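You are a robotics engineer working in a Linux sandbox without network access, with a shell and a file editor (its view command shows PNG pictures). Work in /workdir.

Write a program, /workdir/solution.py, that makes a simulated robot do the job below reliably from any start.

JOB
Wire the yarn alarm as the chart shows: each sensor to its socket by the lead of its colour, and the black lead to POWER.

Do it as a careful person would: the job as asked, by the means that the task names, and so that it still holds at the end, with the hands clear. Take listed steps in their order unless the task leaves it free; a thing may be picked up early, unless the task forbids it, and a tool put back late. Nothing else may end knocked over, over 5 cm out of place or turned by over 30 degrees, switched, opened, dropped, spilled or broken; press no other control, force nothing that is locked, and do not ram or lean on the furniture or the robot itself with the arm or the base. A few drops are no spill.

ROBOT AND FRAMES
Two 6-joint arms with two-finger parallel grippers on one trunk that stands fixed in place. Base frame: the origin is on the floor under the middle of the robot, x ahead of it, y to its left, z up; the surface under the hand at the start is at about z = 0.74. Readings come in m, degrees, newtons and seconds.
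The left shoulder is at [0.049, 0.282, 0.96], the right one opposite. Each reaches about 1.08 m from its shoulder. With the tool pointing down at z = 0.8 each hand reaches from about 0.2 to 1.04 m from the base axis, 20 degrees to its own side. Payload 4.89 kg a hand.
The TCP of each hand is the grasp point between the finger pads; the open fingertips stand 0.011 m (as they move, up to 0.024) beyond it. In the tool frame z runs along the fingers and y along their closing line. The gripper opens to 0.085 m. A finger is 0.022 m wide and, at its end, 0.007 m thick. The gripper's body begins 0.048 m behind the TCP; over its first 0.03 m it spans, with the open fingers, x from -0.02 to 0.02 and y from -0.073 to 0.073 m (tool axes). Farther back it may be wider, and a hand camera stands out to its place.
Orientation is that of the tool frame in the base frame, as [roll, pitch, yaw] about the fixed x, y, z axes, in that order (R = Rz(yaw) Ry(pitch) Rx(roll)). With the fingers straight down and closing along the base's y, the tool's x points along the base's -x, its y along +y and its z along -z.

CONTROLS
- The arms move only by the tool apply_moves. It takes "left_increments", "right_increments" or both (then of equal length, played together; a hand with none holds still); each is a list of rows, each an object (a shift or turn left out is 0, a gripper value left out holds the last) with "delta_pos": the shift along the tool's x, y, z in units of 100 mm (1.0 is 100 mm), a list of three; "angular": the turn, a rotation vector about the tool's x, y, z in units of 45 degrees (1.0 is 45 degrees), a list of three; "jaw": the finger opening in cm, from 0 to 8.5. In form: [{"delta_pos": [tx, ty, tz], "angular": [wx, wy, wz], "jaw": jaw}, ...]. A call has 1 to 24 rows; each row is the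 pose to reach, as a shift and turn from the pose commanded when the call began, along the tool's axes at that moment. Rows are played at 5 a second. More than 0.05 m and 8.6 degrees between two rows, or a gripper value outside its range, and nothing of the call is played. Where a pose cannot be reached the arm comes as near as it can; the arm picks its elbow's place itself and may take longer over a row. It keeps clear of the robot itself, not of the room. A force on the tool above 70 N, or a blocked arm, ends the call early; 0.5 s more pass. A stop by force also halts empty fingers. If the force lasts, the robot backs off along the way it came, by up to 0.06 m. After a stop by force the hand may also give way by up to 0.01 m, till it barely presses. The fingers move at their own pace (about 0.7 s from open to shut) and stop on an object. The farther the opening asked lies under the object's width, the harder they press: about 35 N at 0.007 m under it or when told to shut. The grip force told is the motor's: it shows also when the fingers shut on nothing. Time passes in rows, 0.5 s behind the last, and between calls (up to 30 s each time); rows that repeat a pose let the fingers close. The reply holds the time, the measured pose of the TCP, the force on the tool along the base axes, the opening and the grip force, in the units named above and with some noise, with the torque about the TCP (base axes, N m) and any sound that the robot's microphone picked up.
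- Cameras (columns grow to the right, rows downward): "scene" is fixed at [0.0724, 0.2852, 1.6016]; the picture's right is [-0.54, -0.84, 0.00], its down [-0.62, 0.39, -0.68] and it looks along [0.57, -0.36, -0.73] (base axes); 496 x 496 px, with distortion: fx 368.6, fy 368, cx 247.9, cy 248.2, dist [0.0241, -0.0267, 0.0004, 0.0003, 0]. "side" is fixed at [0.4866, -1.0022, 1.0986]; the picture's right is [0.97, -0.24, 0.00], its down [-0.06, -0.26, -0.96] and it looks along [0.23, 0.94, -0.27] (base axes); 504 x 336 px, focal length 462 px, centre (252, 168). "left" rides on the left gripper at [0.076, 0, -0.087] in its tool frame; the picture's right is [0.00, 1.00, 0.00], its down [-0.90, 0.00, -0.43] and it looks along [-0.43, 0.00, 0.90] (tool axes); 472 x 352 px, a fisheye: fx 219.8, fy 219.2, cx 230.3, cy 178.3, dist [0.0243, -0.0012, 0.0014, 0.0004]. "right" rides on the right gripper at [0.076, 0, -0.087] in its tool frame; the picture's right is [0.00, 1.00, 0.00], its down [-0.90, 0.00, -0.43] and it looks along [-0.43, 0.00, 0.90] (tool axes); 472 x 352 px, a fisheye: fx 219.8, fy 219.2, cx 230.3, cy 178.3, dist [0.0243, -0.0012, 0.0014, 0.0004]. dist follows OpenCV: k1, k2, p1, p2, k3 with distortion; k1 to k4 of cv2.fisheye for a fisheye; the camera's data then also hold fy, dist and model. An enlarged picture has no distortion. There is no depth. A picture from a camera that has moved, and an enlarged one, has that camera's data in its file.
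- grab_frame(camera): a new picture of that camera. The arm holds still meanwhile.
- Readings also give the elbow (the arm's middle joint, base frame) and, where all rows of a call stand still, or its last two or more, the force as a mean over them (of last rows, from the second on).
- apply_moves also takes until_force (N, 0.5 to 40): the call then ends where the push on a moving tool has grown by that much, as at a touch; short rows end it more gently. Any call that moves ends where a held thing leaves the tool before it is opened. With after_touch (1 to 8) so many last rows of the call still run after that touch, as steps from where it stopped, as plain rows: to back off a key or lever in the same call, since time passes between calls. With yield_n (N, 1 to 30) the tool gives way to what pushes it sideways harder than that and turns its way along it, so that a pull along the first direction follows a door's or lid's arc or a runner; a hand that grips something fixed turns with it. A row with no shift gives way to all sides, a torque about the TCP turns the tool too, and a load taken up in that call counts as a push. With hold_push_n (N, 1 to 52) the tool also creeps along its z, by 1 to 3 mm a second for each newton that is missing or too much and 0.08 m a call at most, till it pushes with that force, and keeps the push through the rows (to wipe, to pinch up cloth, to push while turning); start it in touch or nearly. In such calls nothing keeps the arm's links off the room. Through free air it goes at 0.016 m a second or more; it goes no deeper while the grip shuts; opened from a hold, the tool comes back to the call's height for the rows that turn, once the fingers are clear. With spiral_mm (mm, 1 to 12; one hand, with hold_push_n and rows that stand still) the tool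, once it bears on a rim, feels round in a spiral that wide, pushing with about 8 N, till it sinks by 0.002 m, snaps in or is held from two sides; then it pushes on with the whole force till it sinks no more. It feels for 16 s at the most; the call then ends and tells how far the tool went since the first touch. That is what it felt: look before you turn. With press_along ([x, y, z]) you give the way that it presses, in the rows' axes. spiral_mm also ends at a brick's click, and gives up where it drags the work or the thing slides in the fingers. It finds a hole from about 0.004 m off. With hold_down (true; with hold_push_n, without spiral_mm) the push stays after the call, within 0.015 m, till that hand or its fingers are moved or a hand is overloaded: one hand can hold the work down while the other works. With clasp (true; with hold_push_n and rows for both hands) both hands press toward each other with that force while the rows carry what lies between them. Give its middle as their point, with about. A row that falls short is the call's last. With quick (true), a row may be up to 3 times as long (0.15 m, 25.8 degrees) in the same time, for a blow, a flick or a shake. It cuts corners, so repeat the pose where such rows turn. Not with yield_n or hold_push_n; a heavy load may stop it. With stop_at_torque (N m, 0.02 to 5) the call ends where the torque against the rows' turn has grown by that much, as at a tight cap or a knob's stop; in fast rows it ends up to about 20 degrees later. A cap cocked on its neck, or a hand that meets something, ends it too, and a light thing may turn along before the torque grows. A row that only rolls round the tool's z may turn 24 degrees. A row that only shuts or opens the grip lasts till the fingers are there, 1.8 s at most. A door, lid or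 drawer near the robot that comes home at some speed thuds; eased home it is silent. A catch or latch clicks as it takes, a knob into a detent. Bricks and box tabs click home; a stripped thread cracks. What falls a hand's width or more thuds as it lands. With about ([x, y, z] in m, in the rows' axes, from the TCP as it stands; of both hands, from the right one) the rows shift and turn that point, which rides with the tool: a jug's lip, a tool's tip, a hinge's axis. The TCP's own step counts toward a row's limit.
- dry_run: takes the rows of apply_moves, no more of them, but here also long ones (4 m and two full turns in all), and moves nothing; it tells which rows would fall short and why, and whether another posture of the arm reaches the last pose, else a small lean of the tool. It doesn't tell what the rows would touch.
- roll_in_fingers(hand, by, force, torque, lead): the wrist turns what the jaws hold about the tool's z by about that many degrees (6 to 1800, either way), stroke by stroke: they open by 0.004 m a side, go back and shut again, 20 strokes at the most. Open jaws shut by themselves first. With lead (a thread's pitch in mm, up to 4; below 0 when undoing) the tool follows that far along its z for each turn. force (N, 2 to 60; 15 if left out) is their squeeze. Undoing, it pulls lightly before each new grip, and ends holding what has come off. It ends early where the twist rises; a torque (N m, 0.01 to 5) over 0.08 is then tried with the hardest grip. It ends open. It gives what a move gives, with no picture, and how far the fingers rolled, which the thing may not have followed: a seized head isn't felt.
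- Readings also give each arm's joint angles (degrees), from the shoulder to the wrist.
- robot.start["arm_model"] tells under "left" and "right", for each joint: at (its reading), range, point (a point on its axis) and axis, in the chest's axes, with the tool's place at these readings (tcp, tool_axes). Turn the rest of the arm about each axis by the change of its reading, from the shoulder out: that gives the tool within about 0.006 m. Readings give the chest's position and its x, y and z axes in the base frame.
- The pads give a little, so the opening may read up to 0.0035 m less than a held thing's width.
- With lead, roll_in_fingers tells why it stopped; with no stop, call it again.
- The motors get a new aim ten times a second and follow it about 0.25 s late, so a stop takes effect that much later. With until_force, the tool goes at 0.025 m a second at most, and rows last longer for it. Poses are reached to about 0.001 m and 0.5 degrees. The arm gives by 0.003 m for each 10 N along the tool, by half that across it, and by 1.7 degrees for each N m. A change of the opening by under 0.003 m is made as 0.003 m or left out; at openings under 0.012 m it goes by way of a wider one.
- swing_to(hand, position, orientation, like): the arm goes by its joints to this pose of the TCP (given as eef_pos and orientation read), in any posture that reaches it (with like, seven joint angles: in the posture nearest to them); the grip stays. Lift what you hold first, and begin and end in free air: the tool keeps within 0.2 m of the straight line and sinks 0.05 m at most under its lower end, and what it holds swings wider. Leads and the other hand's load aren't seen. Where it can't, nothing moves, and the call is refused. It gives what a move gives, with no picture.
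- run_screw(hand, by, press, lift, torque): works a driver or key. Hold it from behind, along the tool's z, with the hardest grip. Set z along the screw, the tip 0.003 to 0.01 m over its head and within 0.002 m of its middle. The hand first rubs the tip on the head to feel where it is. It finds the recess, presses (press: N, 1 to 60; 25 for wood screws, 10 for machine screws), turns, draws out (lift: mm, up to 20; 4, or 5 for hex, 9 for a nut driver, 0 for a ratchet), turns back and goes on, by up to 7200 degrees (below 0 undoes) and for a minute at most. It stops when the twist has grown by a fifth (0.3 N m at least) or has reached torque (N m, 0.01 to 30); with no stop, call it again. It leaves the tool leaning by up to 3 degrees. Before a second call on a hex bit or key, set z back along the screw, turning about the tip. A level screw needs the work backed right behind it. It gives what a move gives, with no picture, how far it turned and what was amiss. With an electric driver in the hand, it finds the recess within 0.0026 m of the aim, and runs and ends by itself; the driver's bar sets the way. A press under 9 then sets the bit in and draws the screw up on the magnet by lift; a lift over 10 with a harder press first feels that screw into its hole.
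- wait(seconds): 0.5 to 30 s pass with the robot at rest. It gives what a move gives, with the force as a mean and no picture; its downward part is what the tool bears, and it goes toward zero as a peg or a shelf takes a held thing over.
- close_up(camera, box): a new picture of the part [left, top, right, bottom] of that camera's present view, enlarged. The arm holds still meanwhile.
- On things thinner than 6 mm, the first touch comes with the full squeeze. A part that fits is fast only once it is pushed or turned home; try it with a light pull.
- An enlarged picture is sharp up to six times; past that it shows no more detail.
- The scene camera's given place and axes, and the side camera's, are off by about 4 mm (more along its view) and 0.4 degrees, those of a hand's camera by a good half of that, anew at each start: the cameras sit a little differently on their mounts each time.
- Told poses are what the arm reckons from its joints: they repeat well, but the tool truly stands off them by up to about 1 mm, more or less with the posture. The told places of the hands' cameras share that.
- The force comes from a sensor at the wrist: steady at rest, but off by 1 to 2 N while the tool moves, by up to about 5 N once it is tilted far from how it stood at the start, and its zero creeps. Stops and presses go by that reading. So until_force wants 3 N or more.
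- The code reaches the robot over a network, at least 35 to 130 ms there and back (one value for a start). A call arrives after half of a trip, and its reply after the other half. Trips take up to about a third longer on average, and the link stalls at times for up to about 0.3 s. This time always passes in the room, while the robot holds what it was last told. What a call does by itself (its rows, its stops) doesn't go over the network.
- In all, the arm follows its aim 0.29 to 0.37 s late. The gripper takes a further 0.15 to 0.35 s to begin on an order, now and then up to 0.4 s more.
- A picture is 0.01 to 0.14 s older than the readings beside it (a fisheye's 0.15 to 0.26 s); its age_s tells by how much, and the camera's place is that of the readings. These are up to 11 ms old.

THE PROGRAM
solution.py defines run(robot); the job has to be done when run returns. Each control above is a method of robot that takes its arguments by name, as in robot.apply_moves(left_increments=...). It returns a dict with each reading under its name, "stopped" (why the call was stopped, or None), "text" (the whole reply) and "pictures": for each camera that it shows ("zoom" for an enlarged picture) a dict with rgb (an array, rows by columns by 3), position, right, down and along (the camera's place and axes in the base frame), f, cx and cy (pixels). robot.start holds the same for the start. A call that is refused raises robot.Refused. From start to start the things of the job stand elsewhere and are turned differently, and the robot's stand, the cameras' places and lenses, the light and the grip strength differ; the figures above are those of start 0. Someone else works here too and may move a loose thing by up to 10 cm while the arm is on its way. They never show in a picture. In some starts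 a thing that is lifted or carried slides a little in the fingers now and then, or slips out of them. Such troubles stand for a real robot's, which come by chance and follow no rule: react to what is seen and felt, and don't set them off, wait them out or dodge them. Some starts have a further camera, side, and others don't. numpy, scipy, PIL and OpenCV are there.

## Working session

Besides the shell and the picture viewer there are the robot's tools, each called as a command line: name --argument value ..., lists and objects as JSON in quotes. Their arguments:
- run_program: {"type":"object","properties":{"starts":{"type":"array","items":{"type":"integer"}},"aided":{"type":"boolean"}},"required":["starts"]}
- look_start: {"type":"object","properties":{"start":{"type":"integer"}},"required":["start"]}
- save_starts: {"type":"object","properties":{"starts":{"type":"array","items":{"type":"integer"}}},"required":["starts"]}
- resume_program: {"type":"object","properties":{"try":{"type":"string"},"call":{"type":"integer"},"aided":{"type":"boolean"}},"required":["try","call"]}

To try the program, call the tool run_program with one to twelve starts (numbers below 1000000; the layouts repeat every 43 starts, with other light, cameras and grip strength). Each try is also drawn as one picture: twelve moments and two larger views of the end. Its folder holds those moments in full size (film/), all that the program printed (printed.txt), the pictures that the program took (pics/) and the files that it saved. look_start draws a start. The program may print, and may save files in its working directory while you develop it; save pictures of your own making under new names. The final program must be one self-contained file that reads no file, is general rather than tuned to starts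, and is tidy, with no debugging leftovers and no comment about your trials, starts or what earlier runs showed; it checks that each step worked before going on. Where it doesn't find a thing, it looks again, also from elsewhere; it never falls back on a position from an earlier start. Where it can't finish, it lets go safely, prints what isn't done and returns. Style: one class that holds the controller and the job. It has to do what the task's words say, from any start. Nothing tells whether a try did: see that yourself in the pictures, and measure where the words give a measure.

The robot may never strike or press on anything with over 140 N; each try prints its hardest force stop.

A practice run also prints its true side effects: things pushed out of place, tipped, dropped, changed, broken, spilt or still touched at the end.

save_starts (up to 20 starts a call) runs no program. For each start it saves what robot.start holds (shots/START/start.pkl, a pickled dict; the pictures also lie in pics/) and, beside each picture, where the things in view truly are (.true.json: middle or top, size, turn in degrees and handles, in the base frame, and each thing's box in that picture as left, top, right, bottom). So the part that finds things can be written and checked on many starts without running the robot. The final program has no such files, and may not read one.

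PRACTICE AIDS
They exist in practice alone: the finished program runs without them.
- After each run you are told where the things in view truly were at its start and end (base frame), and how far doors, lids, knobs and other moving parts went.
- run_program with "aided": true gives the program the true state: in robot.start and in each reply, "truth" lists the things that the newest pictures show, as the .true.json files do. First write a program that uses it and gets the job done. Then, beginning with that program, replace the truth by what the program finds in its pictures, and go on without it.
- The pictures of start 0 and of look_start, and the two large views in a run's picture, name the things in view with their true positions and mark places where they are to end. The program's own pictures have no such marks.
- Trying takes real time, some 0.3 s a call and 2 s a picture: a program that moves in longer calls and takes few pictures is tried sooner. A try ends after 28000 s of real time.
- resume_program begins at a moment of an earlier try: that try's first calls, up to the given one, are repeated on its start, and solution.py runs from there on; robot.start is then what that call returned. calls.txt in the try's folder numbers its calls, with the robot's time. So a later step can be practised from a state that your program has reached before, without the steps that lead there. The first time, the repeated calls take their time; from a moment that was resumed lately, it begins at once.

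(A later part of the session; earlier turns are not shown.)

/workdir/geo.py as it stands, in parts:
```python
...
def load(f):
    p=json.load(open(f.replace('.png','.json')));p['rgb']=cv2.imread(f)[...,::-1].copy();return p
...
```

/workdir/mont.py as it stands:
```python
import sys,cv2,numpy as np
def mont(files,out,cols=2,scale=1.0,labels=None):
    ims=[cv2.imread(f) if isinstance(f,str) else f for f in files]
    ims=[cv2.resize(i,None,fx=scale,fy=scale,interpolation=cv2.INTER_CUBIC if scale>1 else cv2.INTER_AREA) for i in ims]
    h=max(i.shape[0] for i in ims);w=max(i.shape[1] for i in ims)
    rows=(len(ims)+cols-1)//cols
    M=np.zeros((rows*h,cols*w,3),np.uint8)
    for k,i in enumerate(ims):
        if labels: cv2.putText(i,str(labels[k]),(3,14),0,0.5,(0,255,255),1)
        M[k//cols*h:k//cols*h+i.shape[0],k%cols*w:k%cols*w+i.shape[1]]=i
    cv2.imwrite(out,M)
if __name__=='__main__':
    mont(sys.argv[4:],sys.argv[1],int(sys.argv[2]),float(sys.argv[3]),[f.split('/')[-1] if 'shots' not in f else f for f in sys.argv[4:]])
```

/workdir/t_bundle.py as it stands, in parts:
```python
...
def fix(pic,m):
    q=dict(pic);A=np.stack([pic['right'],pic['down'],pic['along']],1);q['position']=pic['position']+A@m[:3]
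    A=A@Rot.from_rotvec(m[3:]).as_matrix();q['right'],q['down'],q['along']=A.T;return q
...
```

View /workdir/v/a.png

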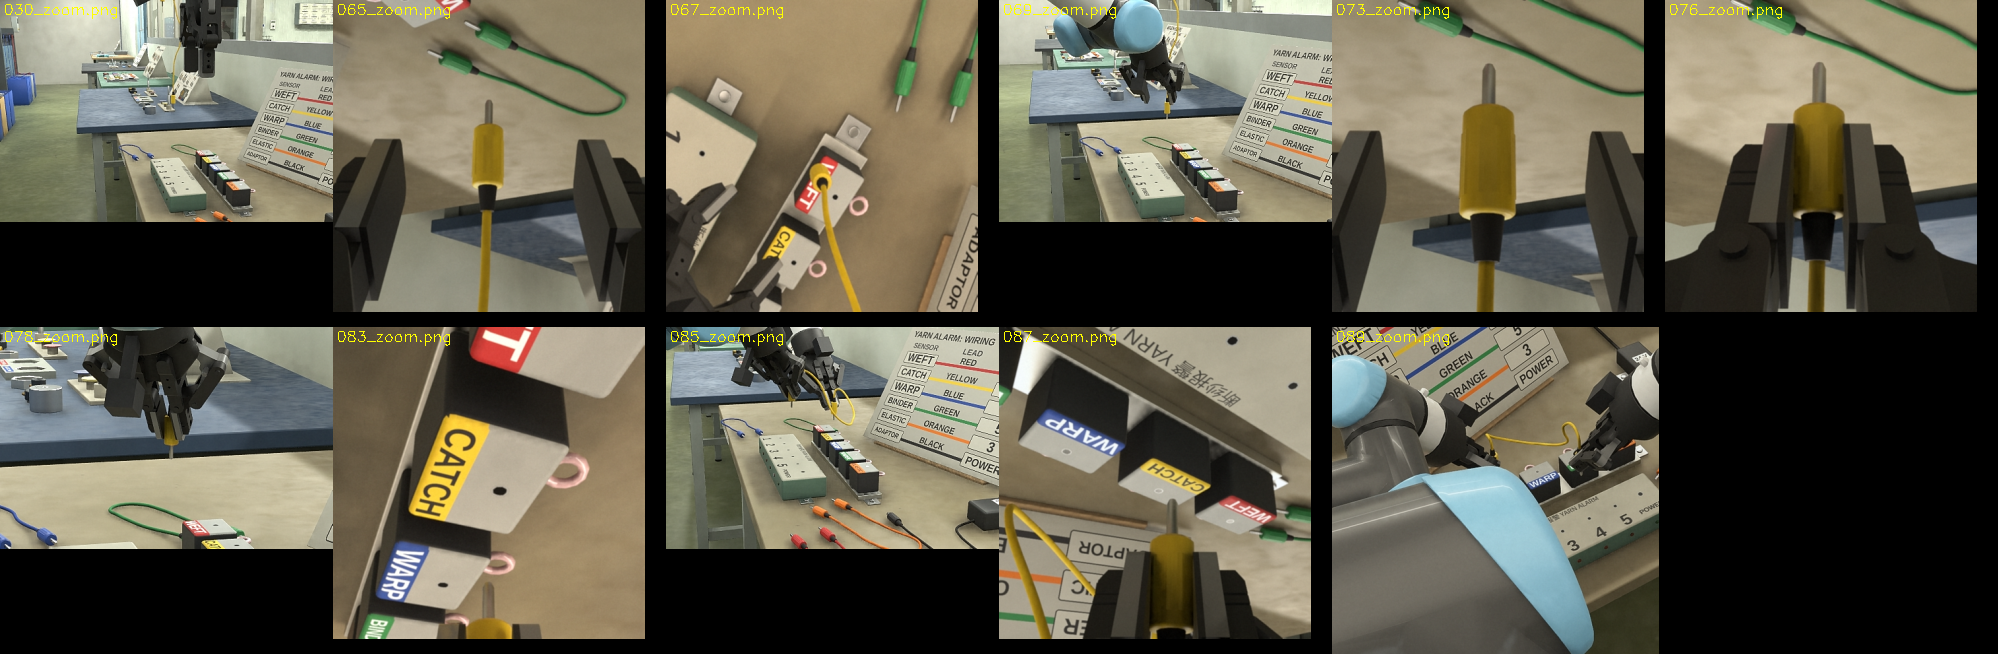

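```bash
cd /workdir && python3 -c "
import pickle,numpy as np,cv2
from mont import mont
from geo import *
from t_bundle import fix
cal=pickle.load(open('cal.pkl','rb'))
ims=[cv2.imread('runs/005_start0/pics/073_zoom.png'),cv2.imread('runs/005_start0/pics/076_zoom.png')]
for s in (3,8):
  D=pickle.load(open(f'runs/008_start{s}/data.pkl','rb'))
  d=[d for d in D if d['tag']=='zone'][0]
  for z in d['z']: ims.append(z['rgb'][...,::-1].copy())
mont(ims,'v/a.png',4,1.0)
"; python3 mont.py v/b.png 4 1 runs/003_start0/pics/00[4569]_zoom.png
```

```text
(no output)
```

View /workdir/v/a.png

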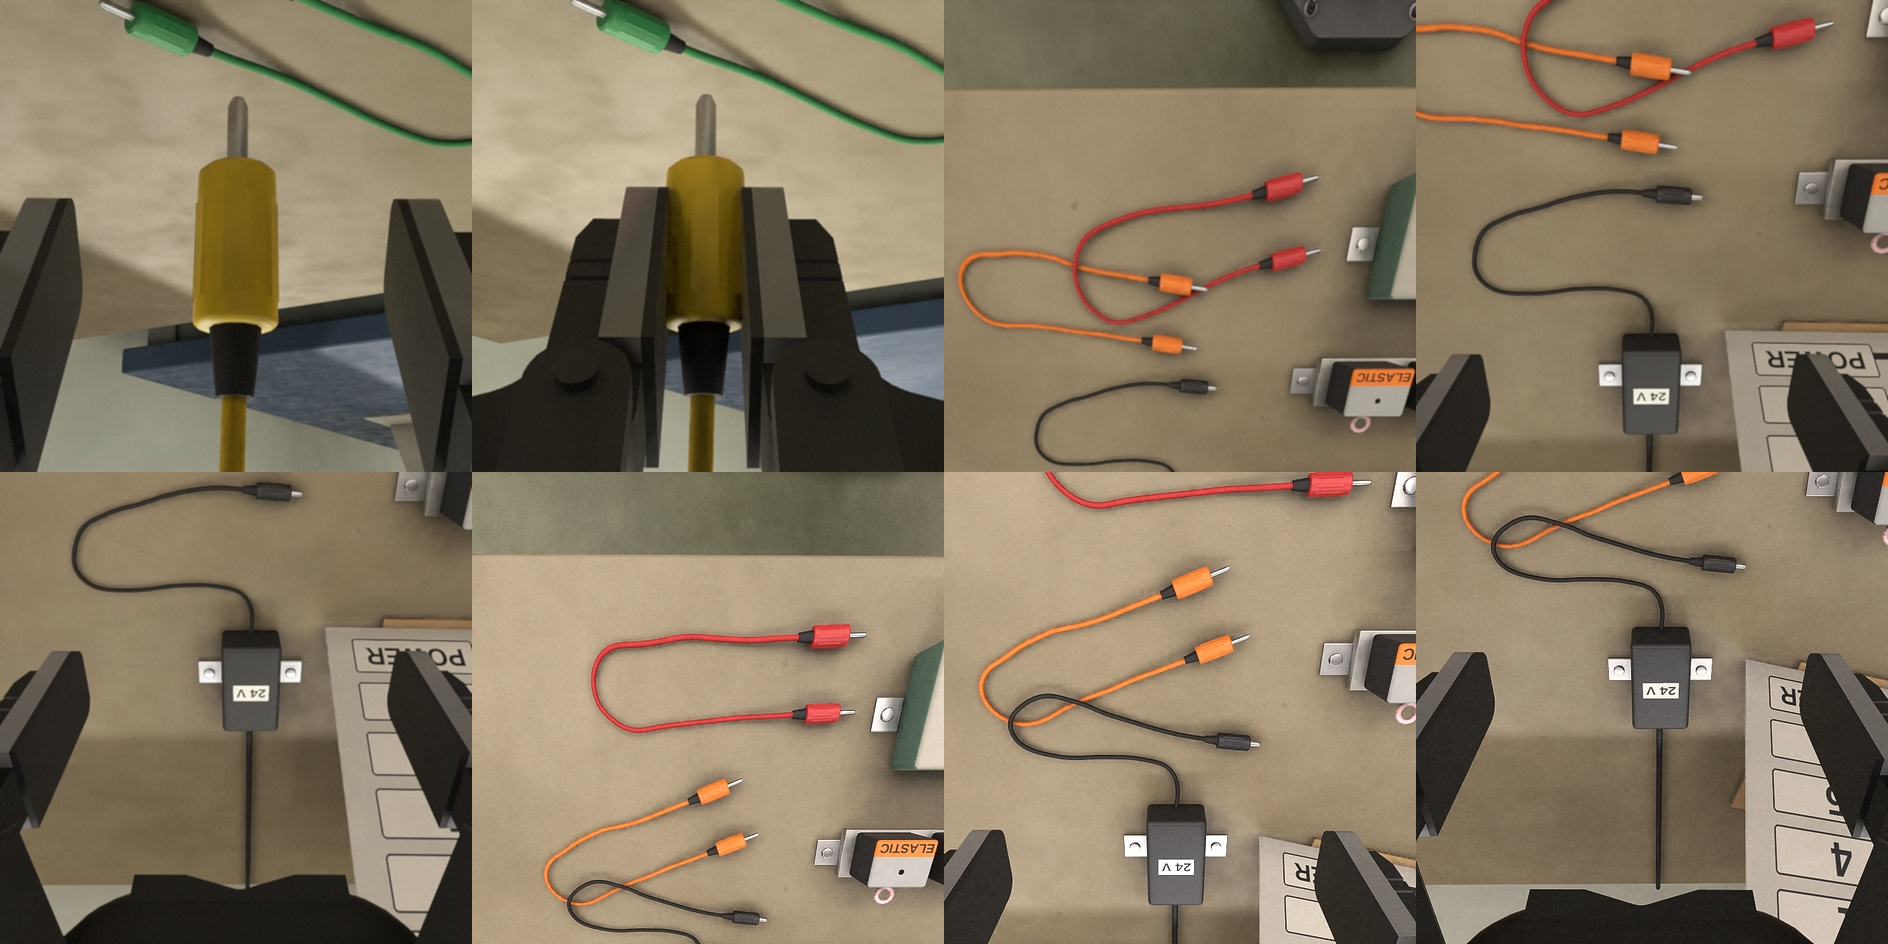

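View /workdir/v/b.png

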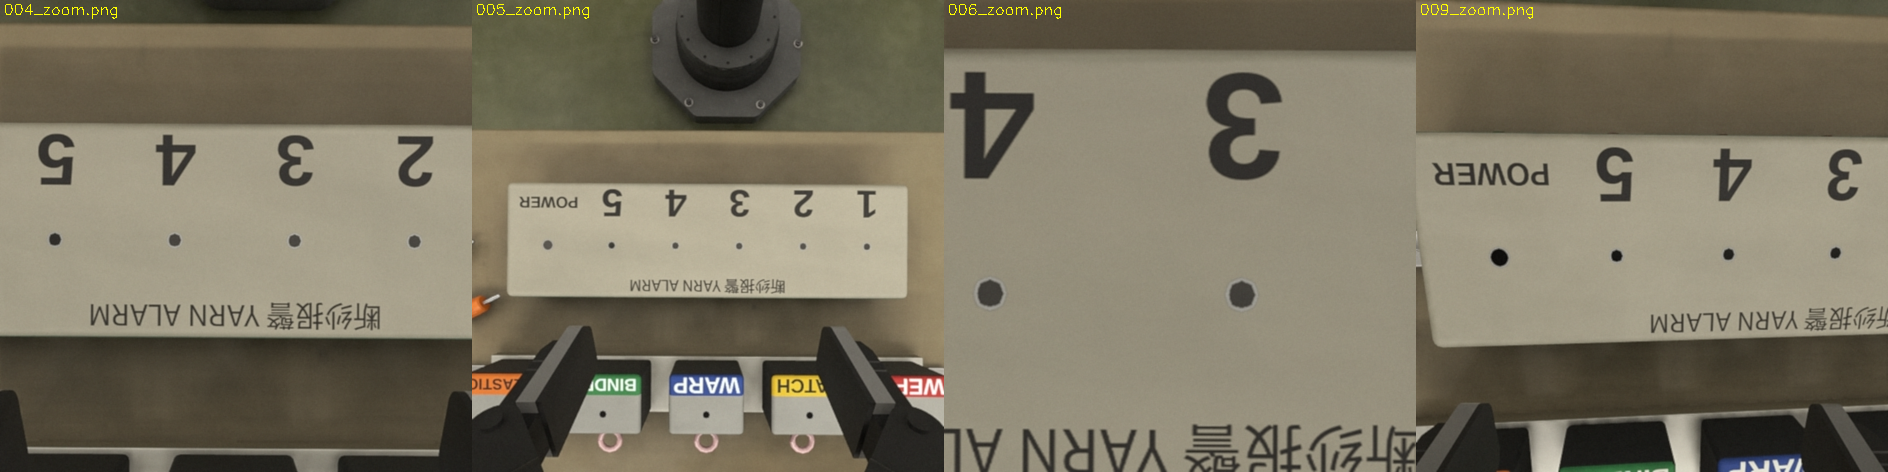

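```bash
cd /workdir && mkdir -p src && cat > src/a_head.py <<'EOF'
"""Wire the yarn alarm as its chart shows.

The hand cameras find the sensors, the sockets and the chart, and the chart is read by matching its
numerals with those on the alarm box. Each lead is picked up by one plug; the other hand takes the
plug that then hangs below, and both plugs are pushed home, one after the other.
"""
import cv2
import numpy as np
from scipy.optimize import least_squares, linear_sum_assignment, minimize
from scipy.spatial.transform import Rotation

UP = np.array([0.0, 0.0, 1.0])
HANDS = ("left", "right")
SIDE = {"left": 1.0, "right": -1.0}
OTHER = {"left": "right", "right": "left"}

# Colours of the leads: hue, its tolerance (degrees) and the least saturation.
COLOURS = {"yellow": (47, 11, 0.52), "green": (130, 24, 0.28), "blue": (225, 18, 0.32),
           "orange": (24, 11, 0.54), "red": (0, 13, 0.48)}

# Sizes of the parts (m). A plug's place is the front of its barrel; its axis points along the pin.
BARREL_LENGTH, BARREL_RADIUS, BOOT_LENGTH = 0.026, 0.0063, 0.010
PIN_LENGTH, POWER_PIN_LENGTH = 0.014, 0.0095
SOCKET_PITCH, SENSOR_PITCH, ROW_GAP = 0.044, 0.068, 0.111
BOX_HEIGHT, SENSOR_HEIGHT, LABEL_TO_HOLE = 0.040, 0.050, 0.019
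CHART_LEAN, CHART_ROWS, CHART_LINE = 30.0, 0.23 - 0.038 * np.arange(6), 0.17
CHART_NUMERALS, CHART_WIDTH, CHART_HEIGHT = 0.13, 0.43, 0.31

EOF
cat > src/b_geo.py <<'EOF'

# ---------------------------------------------------------------------------------------- geometry

def unit(v):
    v = np.asarray(v, float)
    return v / np.linalg.norm(v, axis=-1, keepdims=True)


def heading(azimuth):
    """The level direction at this angle (degrees) from the base's x."""
    a = np.radians(azimuth)
    return np.stack([np.cos(a), np.sin(a), np.zeros_like(a)], -1)


def azimuth_of(v):
    return float(np.degrees(np.arctan2(v[1], v[0])))


def leaning(azimuth, lean):
    """Tool axes: fingers down and leaning toward the azimuth, the camera on the side they come from."""
    ahead, t = heading(azimuth), np.radians(lean)
    z, x = ahead * np.sin(t) - UP * np.cos(t), -ahead * np.cos(t) - UP * np.sin(t)
    return np.stack([x, np.cross(z, x), z], 1)


def turn_between(a, b):
    """The shortest rotation that takes direction a to direction b."""
    return Rotation.align_vectors([b], [a])[0].as_matrix()


def grid(origin, first, second, along_first, along_second):
    """Points of a plane; rows run along the first direction, columns along the second."""
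    return origin + along_first[:, None, None] * first + along_second[None, :, None] * second


def span(half, step):
    n = int(round(half / step))
    return np.arange(-n, n + 1) * step


def project(pic, points):
    """Pixels of base-frame points in a hand camera's picture, fisheye or enlarged."""
    d = np.asarray(points, float) - pic["position"]
    x, y, z = d @ pic["right"], d @ pic["down"], d @ pic["along"]
    if pic.get("model") == "fisheye":
        r = np.hypot(x, y) + 1e-12
        t = np.arctan2(r, z)
        scale = t * np.polyval([*pic["dist"][::-1], 1.0], t * t) / r
    else:
        scale = 1 / np.maximum(z, 1e-6)
    return np.stack([pic["f"] * x * scale + pic["cx"], pic.get("fy", pic["f"]) * y * scale + pic["cy"]], -1)


def in_view(pic, points):
    uv = project(pic, points)
    return np.all((uv >= 0) & (uv <= np.array(pic["rgb"].shape[1::-1]) - 1), -1)


def sample(pic, image, points):
    """Values of an image at a two-dimensional array of base-frame points; 0 outside the picture."""
    uv = np.clip(project(pic, points), -9, 9999).astype(np.float32)
    return cv2.remap(image, uv[..., 0], uv[..., 1], cv2.INTER_LINEAR)


def remounted(pic, error):
    """The picture with its camera shifted and turned by an error of its mount (camera axes)."""
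    axes = np.stack([pic["right"], pic["down"], pic["along"]], 1)
    right, down, along = (axes @ Rotation.from_rotvec(error[3:]).as_matrix()).T
    return {**pic, "position": pic["position"] + axes @ error[:3], "right": right, "down": down, "along": along}

EOF
cat > src/c_vis.py <<'EOF'

# ------------------------------------------------------------------------------------------ vision

def ramp(value, middle, width):
    return np.clip((value - middle) / width + 0.5, 0, 1).astype(np.float32)


def grey(pic):
    return pic["rgb"].astype(np.float32).mean(2)


def likeness(pic, colour):
    """How much each pixel looks like a lead of this colour, from 0 to 1."""
    rgb = cv2.GaussianBlur(pic["rgb"].astype(np.float32) / 255, (0, 0), 0.6)
    hue, saturation, value = cv2.split(cv2.cvtColor(rgb, cv2.COLOR_RGB2HSV))
    if colour == "black":
        return ramp(-value / np.percentile(value, 70), -0.52, 0.16) * ramp(-saturation * value, -0.12, 0.06)
    middle, tolerance, least = COLOURS[colour]
    off = np.abs((hue - middle + 180) % 360 - 180)
    return ramp(-off, -tolerance, 6) * ramp(saturation, least, 0.12) * ramp(value, 0.12, 0.08)


def row_of(middle, yaw, pitch, count):
    """Places of a row of evenly spaced things, from the robot's left to its right."""
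    return middle + np.outer((count - 1) / 2 - np.arange(count), heading(yaw + 90)) * pitch


def find_labels(pic, height):
    """The row of coloured sensor labels: its middle, its yaw and its colours from the left, or None."""
    maps, step, best = [likeness(pic, c) for c in COLOURS], 0.002, (0.0,)
    pitch = int(round(SENSOR_PITCH / step))
    for yaw in range(-20, 21, 2):
        plane = grid(np.array([0.8, 0, height]), heading(yaw), heading(yaw - 90), span(0.3, step), span(0.5, step))
        fill = np.array([cv2.blur(sample(pic, m, plane), (21, 7)) for m in maps])
        row = np.array([np.roll(fill, (2 - k) * pitch, 2) for k in range(5)])
        score = np.minimum(np.sqrt(row.max(0)).sum(0), np.sqrt(row.max(1)).sum(0))
        i, j = np.unravel_index(score.argmax(), score.shape)
        if score[i, j] > best[0]:
            best = (score[i, j], plane[i, j], yaw, row[:, :, i, j])
    if best[0] < 2.5:
        return None
    return best[1], best[2], [list(COLOURS)[k] for k in linear_sum_assignment(-best[3])[1]]


def hole_contrast(pic, plane, step):
    """For each point of a level grid, how much darker it is than an even ring round it."""
    image = sample(pic, grey(pic), plane)
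    r = np.hypot(*np.meshgrid(span(0.005, step), span(0.005, step)))
    core, ring = (r < 0.002) * 1.0, ((r > 0.0036) & (r < 0.005)) * 1.0
    inside = cv2.filter2D(image, -1, core / core.sum())
    around = cv2.filter2D(image, -1, ring / ring.sum())
    uneven = np.sqrt(np.maximum(cv2.filter2D(image * image, -1, ring / ring.sum()) - around ** 2, 0))
    return (around - inside - 2 * uneven) / (around + 1), image, inside, around


def find_hole(pic, guess, reach=0.006):
    """The middle of the dark hole near a guessed place, in the level plane through it, or None."""
    step = 0.00025
    plane = grid(guess, heading(0), heading(90), span(reach + 0.006, step), span(reach + 0.006, step))
    if not in_view(pic, plane).all():
        return None
    contrast, image, inside, around = hole_contrast(pic, plane, step)
    contrast[np.linalg.norm(plane - guess, axis=-1) > reach] = -1
    at = np.unravel_index(contrast.argmax(), contrast.shape)
    if contrast[at] < 0.12:
        return None
    weight = np.clip(0.7 * around[at] + 0.3 * inside[at] - image, 0, None)
    weight *= np.linalg.norm(plane - plane[at], axis=-1) < 0.0036
    return (plane * weight[..., None]).sum((0, 1)) / weight.sum()


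def find_hole_row(pic, middle, yaw, pitch, count):
    """Middle and yaw of the row of holes near a guess, or None."""
    step, best = 0.0005, (0.0,)
    for angle in yaw + span(4, 0.5):
        plane = grid(middle, heading(angle), heading(angle - 90), span(0.02, step), span(0.17, step))
        contrast = cv2.dilate(np.clip(hole_contrast(pic, plane, step)[0], 0, 0.3), np.ones((3, 3)))
        columns = plane.shape[1] // 2 + span(0.018 / step, 1)
        score = sum(contrast[:, columns + int(round((k - (count - 1) / 2) * pitch / step))] for k in range(count))
        score = cv2.GaussianBlur(score, (0, 0), 1.5)
        i, j = np.unravel_index(score.argmax(), score.shape)
        if score[i, j] > best[0]:
            best = (score[i, j], plane[i, columns[j]], angle)
    return best[1:] if best[0] > 0.1 * count else None


def chart_axes(yaw):
    """Directions to the right along the chart and up its face."""
    t = np.radians(CHART_LEAN)
    return heading(yaw - 90), heading(yaw) * np.sin(t) + UP * np.cos(t)


def find_chart(pic, guess, yaw, reach, turn):
    """The chart's foot, its yaw and its rows' colours from the top, by its coloured lines, or None."""
    names = [*COLOURS, "black"]
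    maps = [cv2.GaussianBlur(likeness(pic, c), (0, 0), pic["f"] * 0.005) for c in names]

    def lines(feet, angle):
        right, up = chart_axes(angle)
        points = grid(np.zeros(3), up, right, CHART_ROWS, np.linspace(-0.5, 0.5, 13) * CHART_LINE)
        on, off = (feet[:, None] + (points + up * lift).reshape(-1, 3) for lift in (0, -0.009))
        fill = [np.maximum(sample(pic, m, on) - sample(pic, m, off), 0) for m in maps]
        return np.array(fill).reshape(6, len(feet), 6, -1).mean(3)

    def score(feet, angle):
        return lines(feet, angle).max(2).sum(0)

    feet = grid(guess, heading(0), heading(90), span(reach, 0.005), span(reach, 0.02)).reshape(-1, 3)
    tried = [(score(feet, angle), angle) for angle in yaw + span(turn, 3)]
    scores, angle = max(tried, key=lambda t: t[0].max())
    foot = feet[scores.argmax()]
    fit = minimize(lambda v: -score((foot + [v[0] / 200, v[1] / 100, 0])[None], angle + v[2])[0], np.zeros(3),
                   method="Nelder-Mead", options={"initial_simplex": np.vstack([np.zeros(3), np.eye(3)])}).x
    foot, angle = foot + [fit[0] / 200, fit[1] / 100, 0], angle + fit[2]
    fill = lines(foot[None], angle)[:, 0].T
    order = linear_sum_assignment(-fill)[1]
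    if np.sort(fill[np.arange(6), order])[1] < 0.15:
        return None
    return foot, angle, [names[k] for k in order]

EOF
cat > t1.py <<'EOF'
import pickle,time,sys
exec(open('src/a_head.py').read()+open('src/b_geo.py').read()+open('src/c_vis.py').read())
np.set_printoptions(precision=4,suppress=True,linewidth=170)
from mont import mont
cal=pickle.load(open('cal.pkl','rb'))
def arr(p): return {**p,**{k:np.array(p[k],float) for k in ('position','right','down','along')}}
def data(s):
    D=pickle.load(open(f'runs/008_start{s}/data.pkl','rb'));m=cal[s][0]
    for d in D:
        e=m[int(d['h']=='left')];d['raw']=arr(d['full']);d['full']=remounted(arr(d['full']),e);d['z']=[remounted(arr(z),e) for z in d['z']]
    return D
if __name__=='__main__':
  ims=[]
  for s in cal:
    D=data(s);t=time.time();H=cal[s][1]
    r=find_labels(D[0]['raw'],.79);print(s,r[0]+[LABEL_TO_HOLE,0,0]-H[8],r[1],r[2],round(time.time()-t,1),H[:6].mean(0),H[6:].mean(0)-H[:6].mean(0),np.diff(H[:6,1]).mean(),np.diff(H[6:,1]).mean())
    a=find_hole_row(D[1]['z'][0],r[0]+[LABEL_TO_HOLE,0,0],r[1],SENSOR_PITCH,5);b=find_hole_row(D[1]['z'][0],r[0]+[LABEL_TO_HOLE-ROW_GAP,0,-.01],r[1],SOCKET_PITCH,6)
    print('   rows',a and (a[0]-H[8],a[1]),b and (b[0]-H[:6].mean(0),b[1]))
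    t=time.time();c=find_chart(D[0]['full'],np.array([H[8,0]+.15,H[8,1],.74]),0,.16,36);print('   chart',c and (c[0]-H[:6].mean(0),c[1],c[2]),round(time.time()-t,1))
    if c:
      right,up=chart_axes(c[1])
      for d in (D[0],D[1]):
        im=sample(d['full'],d['full']['rgb'],grid(c[0],up,right,np.arange(.34,-.02,-.0015),span(.24,.0015)))[...,::-1].copy()
        for w in CHART_ROWS:
            for u in (-.085,.085,.13): cv2.circle(im,(int(u/.0015+160),int((.34-w)/.0015)),2,(255,0,255),-1)
        ims.append(im)
  mont(ims,'v/a.png',6)
EOF
python3 t1.py
```

```text
0 [-0.0059 -0.001   0.0002] 0 ['red', 'yellow', 'blue', 'green', 'orange'] 2.6 [ 0.6797 -0.051   0.7797] [0.1112 0.     0.0102] -0.04371931207120135 -0.06755023147937358
   rows (array([-0.0004, -0.001 ,  0.0002]), np.float64(0.0)) (array([-0.0002, -0.0005,  0.0003]), np.float64(0.0))
   chart None 3.9
3 [-0.0036 -0.0035 -0.0004] 0 ['red', 'yellow', 'blue', 'green', 'orange'] 2.5 [ 0.6785 -0.1003  0.7809] [ 0.1121 -0.0001  0.0096] -0.04401326052314463 -0.06811500918334301
   rows (array([ 0.0004, -0.    , -0.0004]), np.float64(0.0)) (array([ 0.0005, -0.0002, -0.0009]), np.float64(0.0))
   chart None 4.1Traceback (most recent call last):
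  File "/workdir/t1.py", line 16, in <module>
    r=find_labels(D[0]['raw'],.79);print(s,r[0]+[LABEL_TO_HOLE,0,0]-H[8],r[1],r[2],round(time.time()-t,1),H[:6].mean(0),H[6:].mean(0)-H[:6].mean(0),np.diff(H[:6,1]).mean(),np.diff(H[6:,1]).mean())
                                           ~^^^
TypeError: 'NoneType' object is not subscriptable
```

View /workdir/v/a.png

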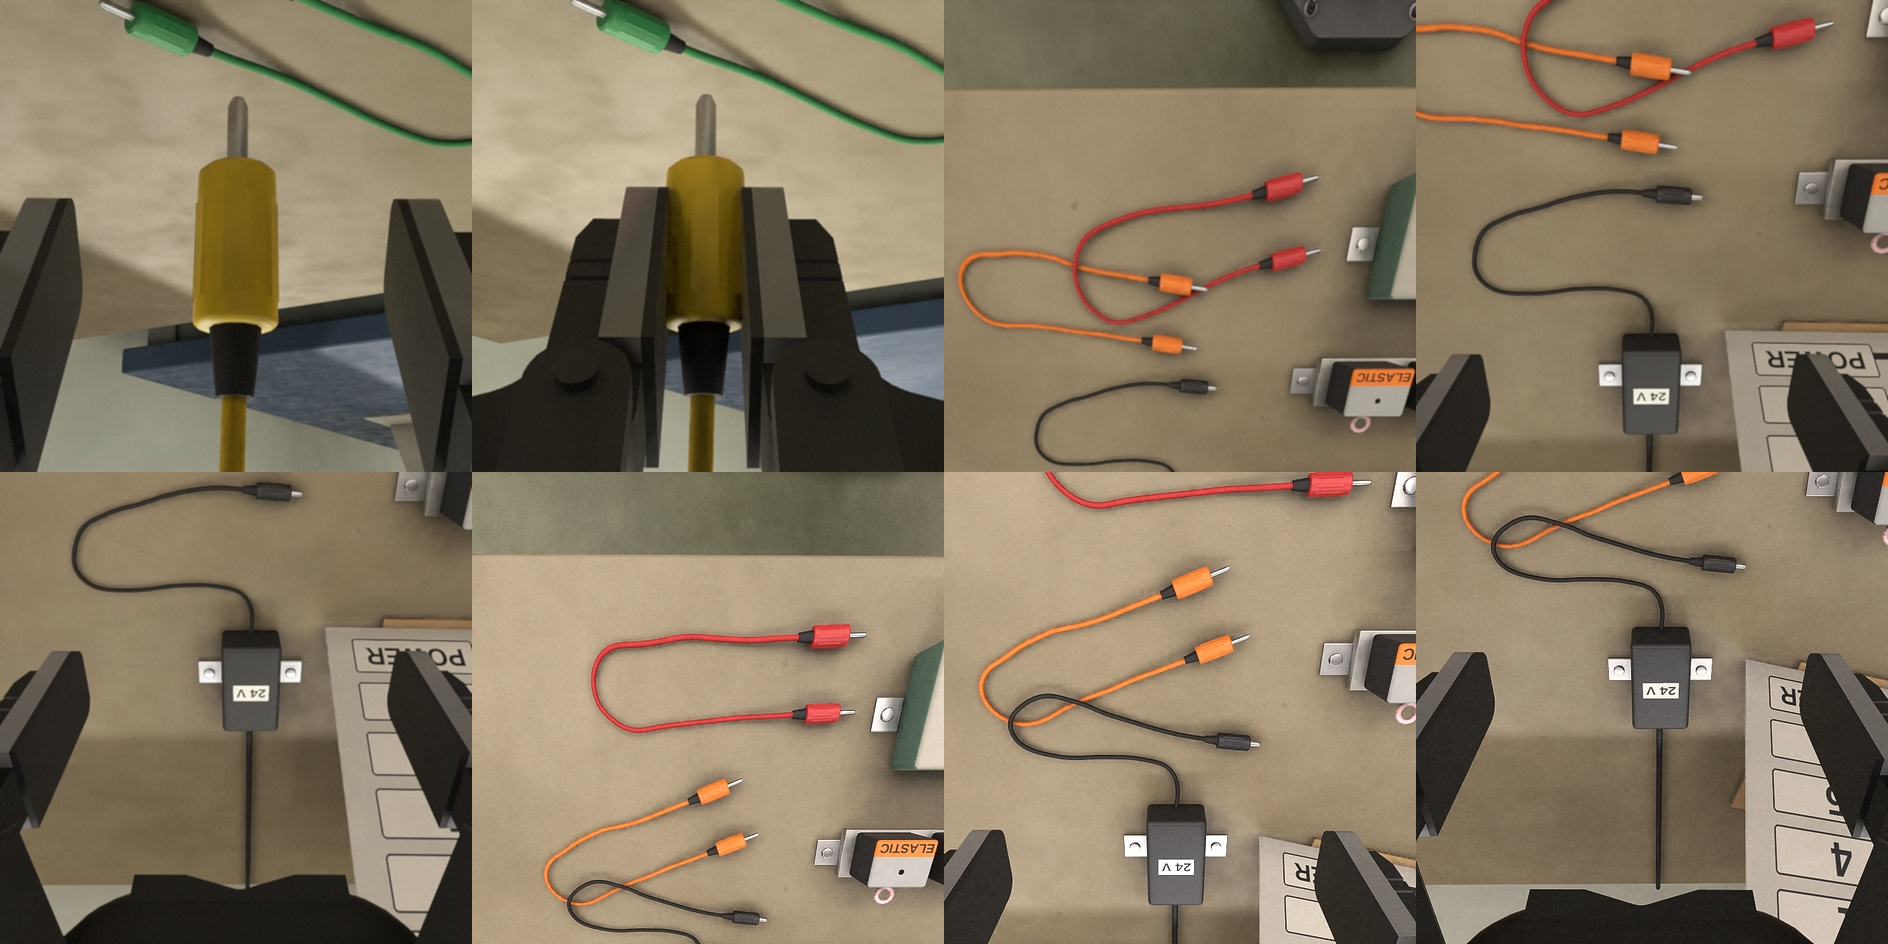

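```bash
cd /workdir && cat > t2.py <<'EOF'
from t1 import *
def hsv(c): return cv2.cvtColor(np.float32(c).reshape(-1,1,3)/255,cv2.COLOR_RGB2HSV)[:,0]
ims=[]
for s in cal:
    D=data(s);H=cal[s][1];out=[]
    for p in (D[0]['full'],):
        for k in range(5):
            g=grid(H[6+k]-[.019,0,0],heading(0),heading(90),span(.005,.001),span(.018,.001));c=sample(p,p['rgb'],g).reshape(-1,3).mean(0);out.append(hsv(c)[0])
        c=sample(p,p['rgb'],grid(H[2]+[.008,0,0],heading(0),heading(90),span(.003,.001),span(.05,.001))).reshape(-1,3).mean(0);out.append(hsv(c)[0])
        c=sample(p,p['rgb'],grid(H[2]+[-.075,0,-.04],heading(0),heading(90),span(.003,.001),span(.05,.001))).reshape(-1,3).mean(0);out.append(hsv(c)[0])
    print(s,' | '.join('%3d %.2f %.2f'%tuple(o) for o in out))
    ims.append(D[0]['full']['rgb'][::-1,::-1,::-1].copy())
mont(ims,'v/a.png',4)
EOF
python3 t2.py
```

```text
0   5 0.30 0.84 |  50 0.53 0.73 | 222 0.20 0.76 | 118 0.20 0.72 |  24 0.58 0.72 |  45 0.16 0.71 |   0 0.00 0.00
3   4 0.30 0.86 |  47 0.54 0.74 | 224 0.19 0.76 | 120 0.20 0.74 |  24 0.62 0.76 |  41 0.16 0.74 |  36 0.32 0.11
8   4 0.24 0.92 |  50 0.42 0.85 | 223 0.20 0.86 | 125 0.18 0.83 |  25 0.52 0.88 |  36 0.12 0.97 |  36 0.30 0.63
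11   2 0.34 0.88 |  48 0.53 0.74 | 230 0.21 0.82 | 114 0.16 0.79 |  24 0.57 0.76 |  32 0.18 0.80 |  32 0.34 0.12
20   5 0.26 0.97 |  50 0.50 0.87 | 224 0.17 0.94 | 118 0.18 0.91 |  26 0.56 0.90 |  40 0.16 0.96 |  38 0.32 0.02
21   8 0.35 0.96 |  44 0.58 0.86 | 238 0.13 0.83 |  98 0.22 0.83 |  23 0.63 0.85 |  32 0.24 0.86 |  32 0.39 0.50
23   8 0.36 0.90 |  50 0.58 0.76 | 222 0.18 0.78 | 107 0.22 0.79 |  25 0.60 0.76 |  41 0.21 0.79 |  37 0.36 0.44
29 359 0.29 0.92 |  49 0.61 0.83 | 226 0.33 0.82 | 134 0.18 0.79 |  23 0.63 0.82 |  37 0.09 0.76 |  35 0.25 0.52
30  12 0.34 0.91 |  44 0.61 0.85 | 240 0.07 0.81 |  94 0.21 0.83 |  24 0.62 0.84 |  36 0.24 0.84 |  34 0.41 0.53
36   4 0.44 0.85 |  46 0.62 0.79 | 231 0.18 0.72 | 103 0.22 0.72 |  22 0.66 0.82 |  36 0.21 0.79 |  34 0.37 0.54
```

View /workdir/v/a.png

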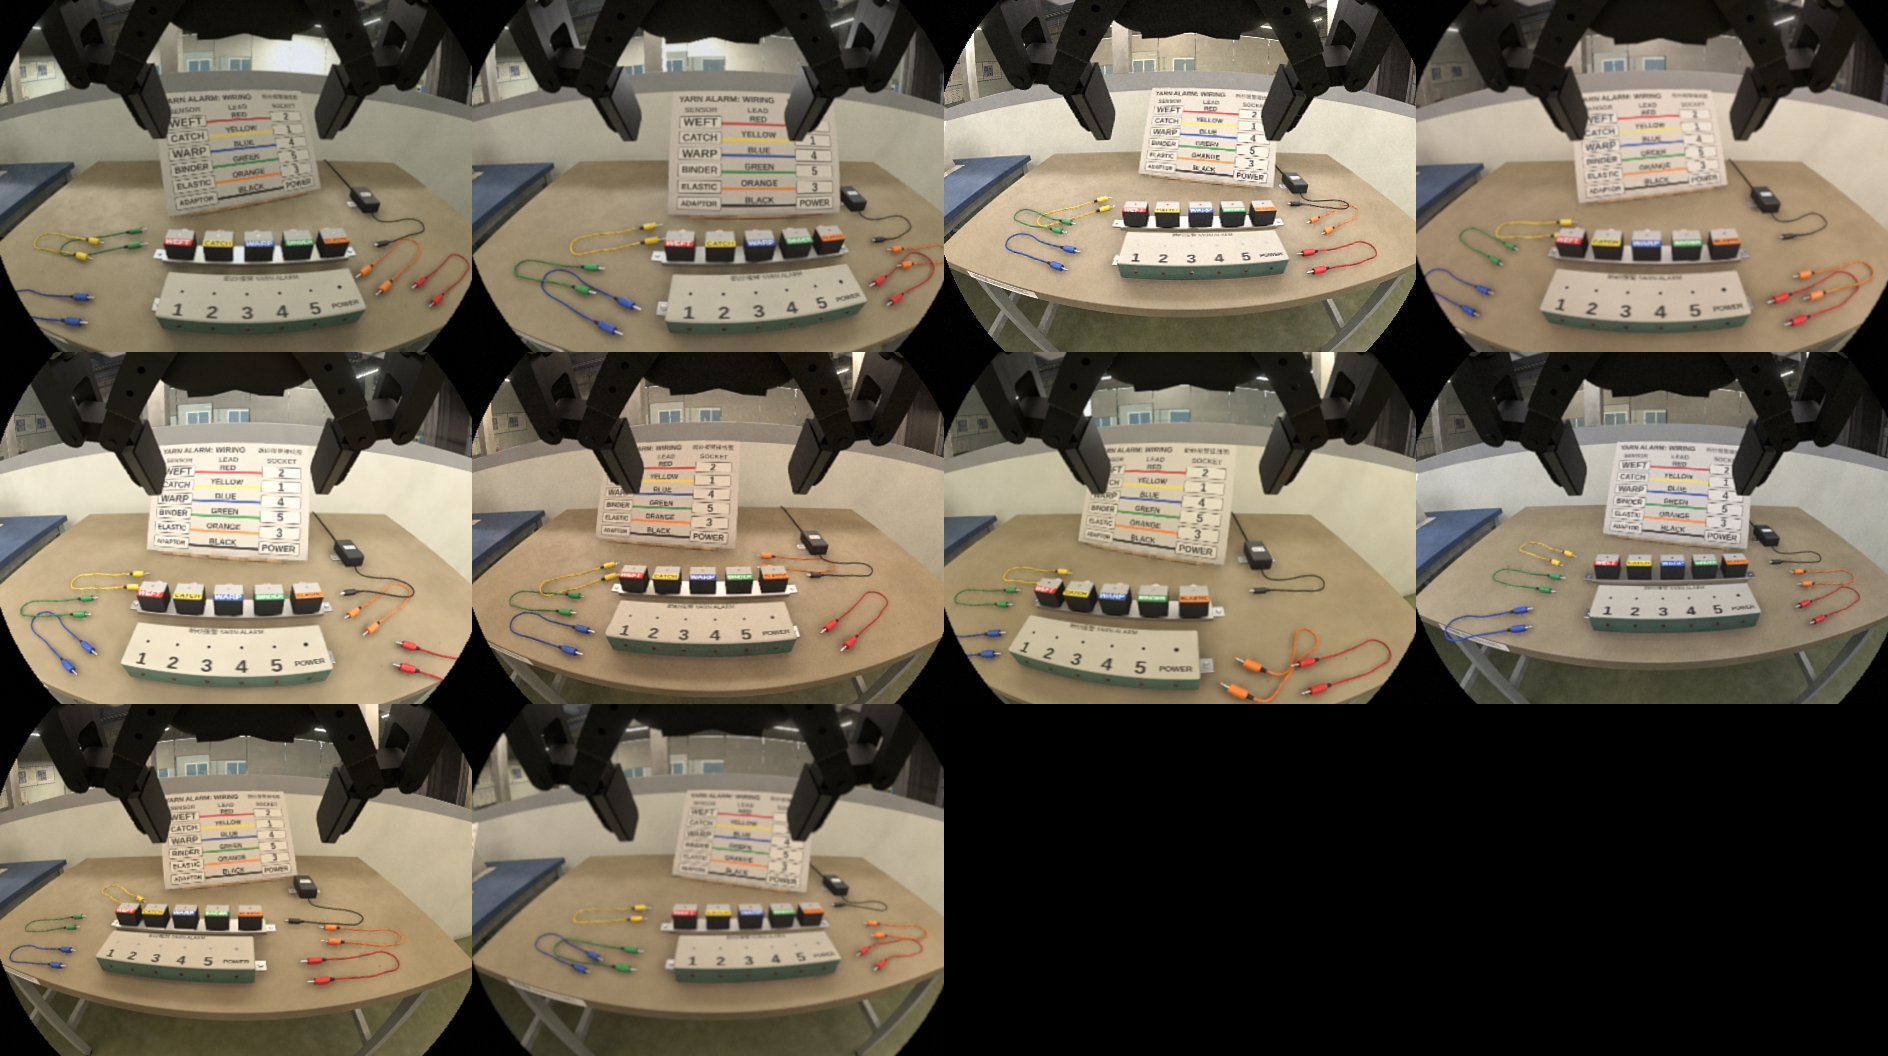

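```bash
cd /workdir && cat >> src/c_vis.py <<'EOF'

def white_balance(pic, height):
    """Gains that give the table, which fills most of the picture, the same pale tint in any camera."""
    plane = grid(np.array([0.85, 0, height]), heading(0), heading(90), span(0.15, 0.005), span(0.45, 0.005))
    rgb = sample(pic, pic["rgb"].astype(np.float32), plane).reshape(-1, 3)
    rgb = rgb[rgb.min(1) > 40]
    gains = np.array(TABLE_TINT) / np.median(rgb / rgb[:, 1:2], 0)
    return (gains / gains.max()).astype(np.float32)

EOF
sed -i 's/^# Sizes of the parts/TABLE_TINT = (1.08, 1.0, 0.875)\n\n# Sizes of the parts/' src/a_head.py
python3 - <<'EOF'
s=open('/workdir/t1.py').read()
s=s.replace("    return D\n","""    for h in HANDS:
        g=white_balance([d for d in D if d['h']==h][0]['full'],.74)
        for d in D:
            if d['h']==h:
                for p in [d['raw'],d['full']]+d['z']: p['rgb']=(p['rgb']*g).astype(np.uint8)
    return D
def plugs(T,col):
    lead=[t for t in T if t['name']==col+' lead'];out=[]
    for t in T:
        if t['name']==col+' plug' and lead:
            c=np.array(t['centre']);k=np.array(lead[0]['corners']);b=k[np.argmin(np.linalg.norm(k-c,axis=1))]
            a=unit(c-b);out.append((c+.011*a,a))
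    return out
""")
open('/workdir/t1.py','w').write(s)
EOF
cat > t2.py <<'EOF'
from t1 import *
def hsv(c): return cv2.cvtColor(np.float32(c).reshape(-1,1,3)/255,cv2.COLOR_RGB2HSV)[:,0]
A={c:[] for c in COLOURS}
for s in cal:
    D=data(s);H=cal[s][1];out=[]
    p=D[0]['full']
    for k in range(5):
        g=grid(H[6+k]-[.019,0,0],heading(0),heading(90),span(.005,.001),span(.018,.001));c=sample(p,p['rgb'],g).reshape(-1,3).mean(0);out.append(hsv(c)[0])
    c=sample(p,p['rgb'],grid(H[2]+[.008,0,0],heading(0),heading(90),span(.003,.001),span(.05,.001))).reshape(-1,3).mean(0);out.append(hsv(c)[0])
    print(s,' | '.join('%3d %.2f %.2f'%tuple(o) for o in out))
    for d in D:
        if d['tag']=='zone':
            for col in COLOURS:
                for f,a in plugs(d['truth'],col):
                    for z in d['z']:
                        g=grid(f-a*.013,a,np.cross(UP,a),span(.009,.001),span(.004,.001))
                        if in_view(z,g).all(): A[col].append(hsv(sample(z,z['rgb'],g)))
for c in A:
    v=np.concatenate(A[c]);v[v[:,0]>300,0]-=360;print(c,len(A[c]),np.percentile(v,[2,10,50,90,98],axis=0).T.round(2).tolist())
EOF
python3 t2.py
```

```text
0 351 0.27 0.76 |  50 0.49 0.67 | 227 0.27 0.76 | 142 0.20 0.66 |  22 0.54 0.66 |  34 0.07 0.64
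3 353 0.26 0.78 |  49 0.49 0.67 | 225 0.27 0.76 | 143 0.22 0.69 |  23 0.58 0.69 |  36 0.07 0.67
8 356 0.21 0.87 |  53 0.38 0.79 | 222 0.25 0.86 | 140 0.21 0.80 |  25 0.48 0.83 |  39 0.06 0.91
11 345 0.27 0.73 |  56 0.44 0.62 | 225 0.34 0.82 | 159 0.21 0.71 |  24 0.48 0.63 |  29 0.02 0.67
20 342 0.20 0.84 |  54 0.42 0.75 | 224 0.28 0.94 | 153 0.21 0.82 |  25 0.49 0.78 |  42 0.03 0.83
21 349 0.24 0.78 |  51 0.48 0.70 | 225 0.30 0.83 | 147 0.22 0.73 |  24 0.54 0.69 |  35 0.06 0.70
23 345 0.28 0.72 |  55 0.48 0.61 | 226 0.34 0.78 | 159 0.21 0.67 |  23 0.51 0.61 |   9 0.02 0.63
29 351 0.27 0.86 |  51 0.58 0.78 | 226 0.37 0.82 | 151 0.20 0.75 |  22 0.60 0.76 |  23 0.03 0.71
30 348 0.21 0.72 |  48 0.50 0.67 | 226 0.26 0.81 | 154 0.19 0.71 |  23 0.53 0.66 |  27 0.04 0.67
36 351 0.36 0.70 |  51 0.54 0.65 | 227 0.33 0.72 | 148 0.22 0.63 |  21 0.58 0.67 |  25 0.04 0.65
yellow 54 [[45.53, 46.05, 46.98, 49.17, 52.9], [0.63, 0.66, 0.71, 0.75, 0.78], [0.62, 0.68, 0.76, 0.84, 0.92]]
green 43 [[136.15, 137.54, 139.64, 141.18, 142.37], [0.43, 0.46, 0.5, 0.54, 0.57], [0.38, 0.41, 0.47, 0.55, 0.59]]
blue 23 [[225.62, 226.25, 227.47, 228.63, 229.51], [0.54, 0.55, 0.6, 0.67, 0.69], [0.4, 0.49, 0.6, 0.67, 0.73]]
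orange 38 [[20.83, 21.43, 22.55, 25.45, 27.66], [0.62, 0.66, 0.72, 0.76, 0.78], [0.53, 0.64, 0.75, 0.91, 0.94]]
red 24 [[-3.95, -2.96, -1.46, -0.52, 0.57], [0.57, 0.59, 0.63, 0.7, 0.72], [0.42, 0.5, 0.64, 0.81, 0.91]]
```

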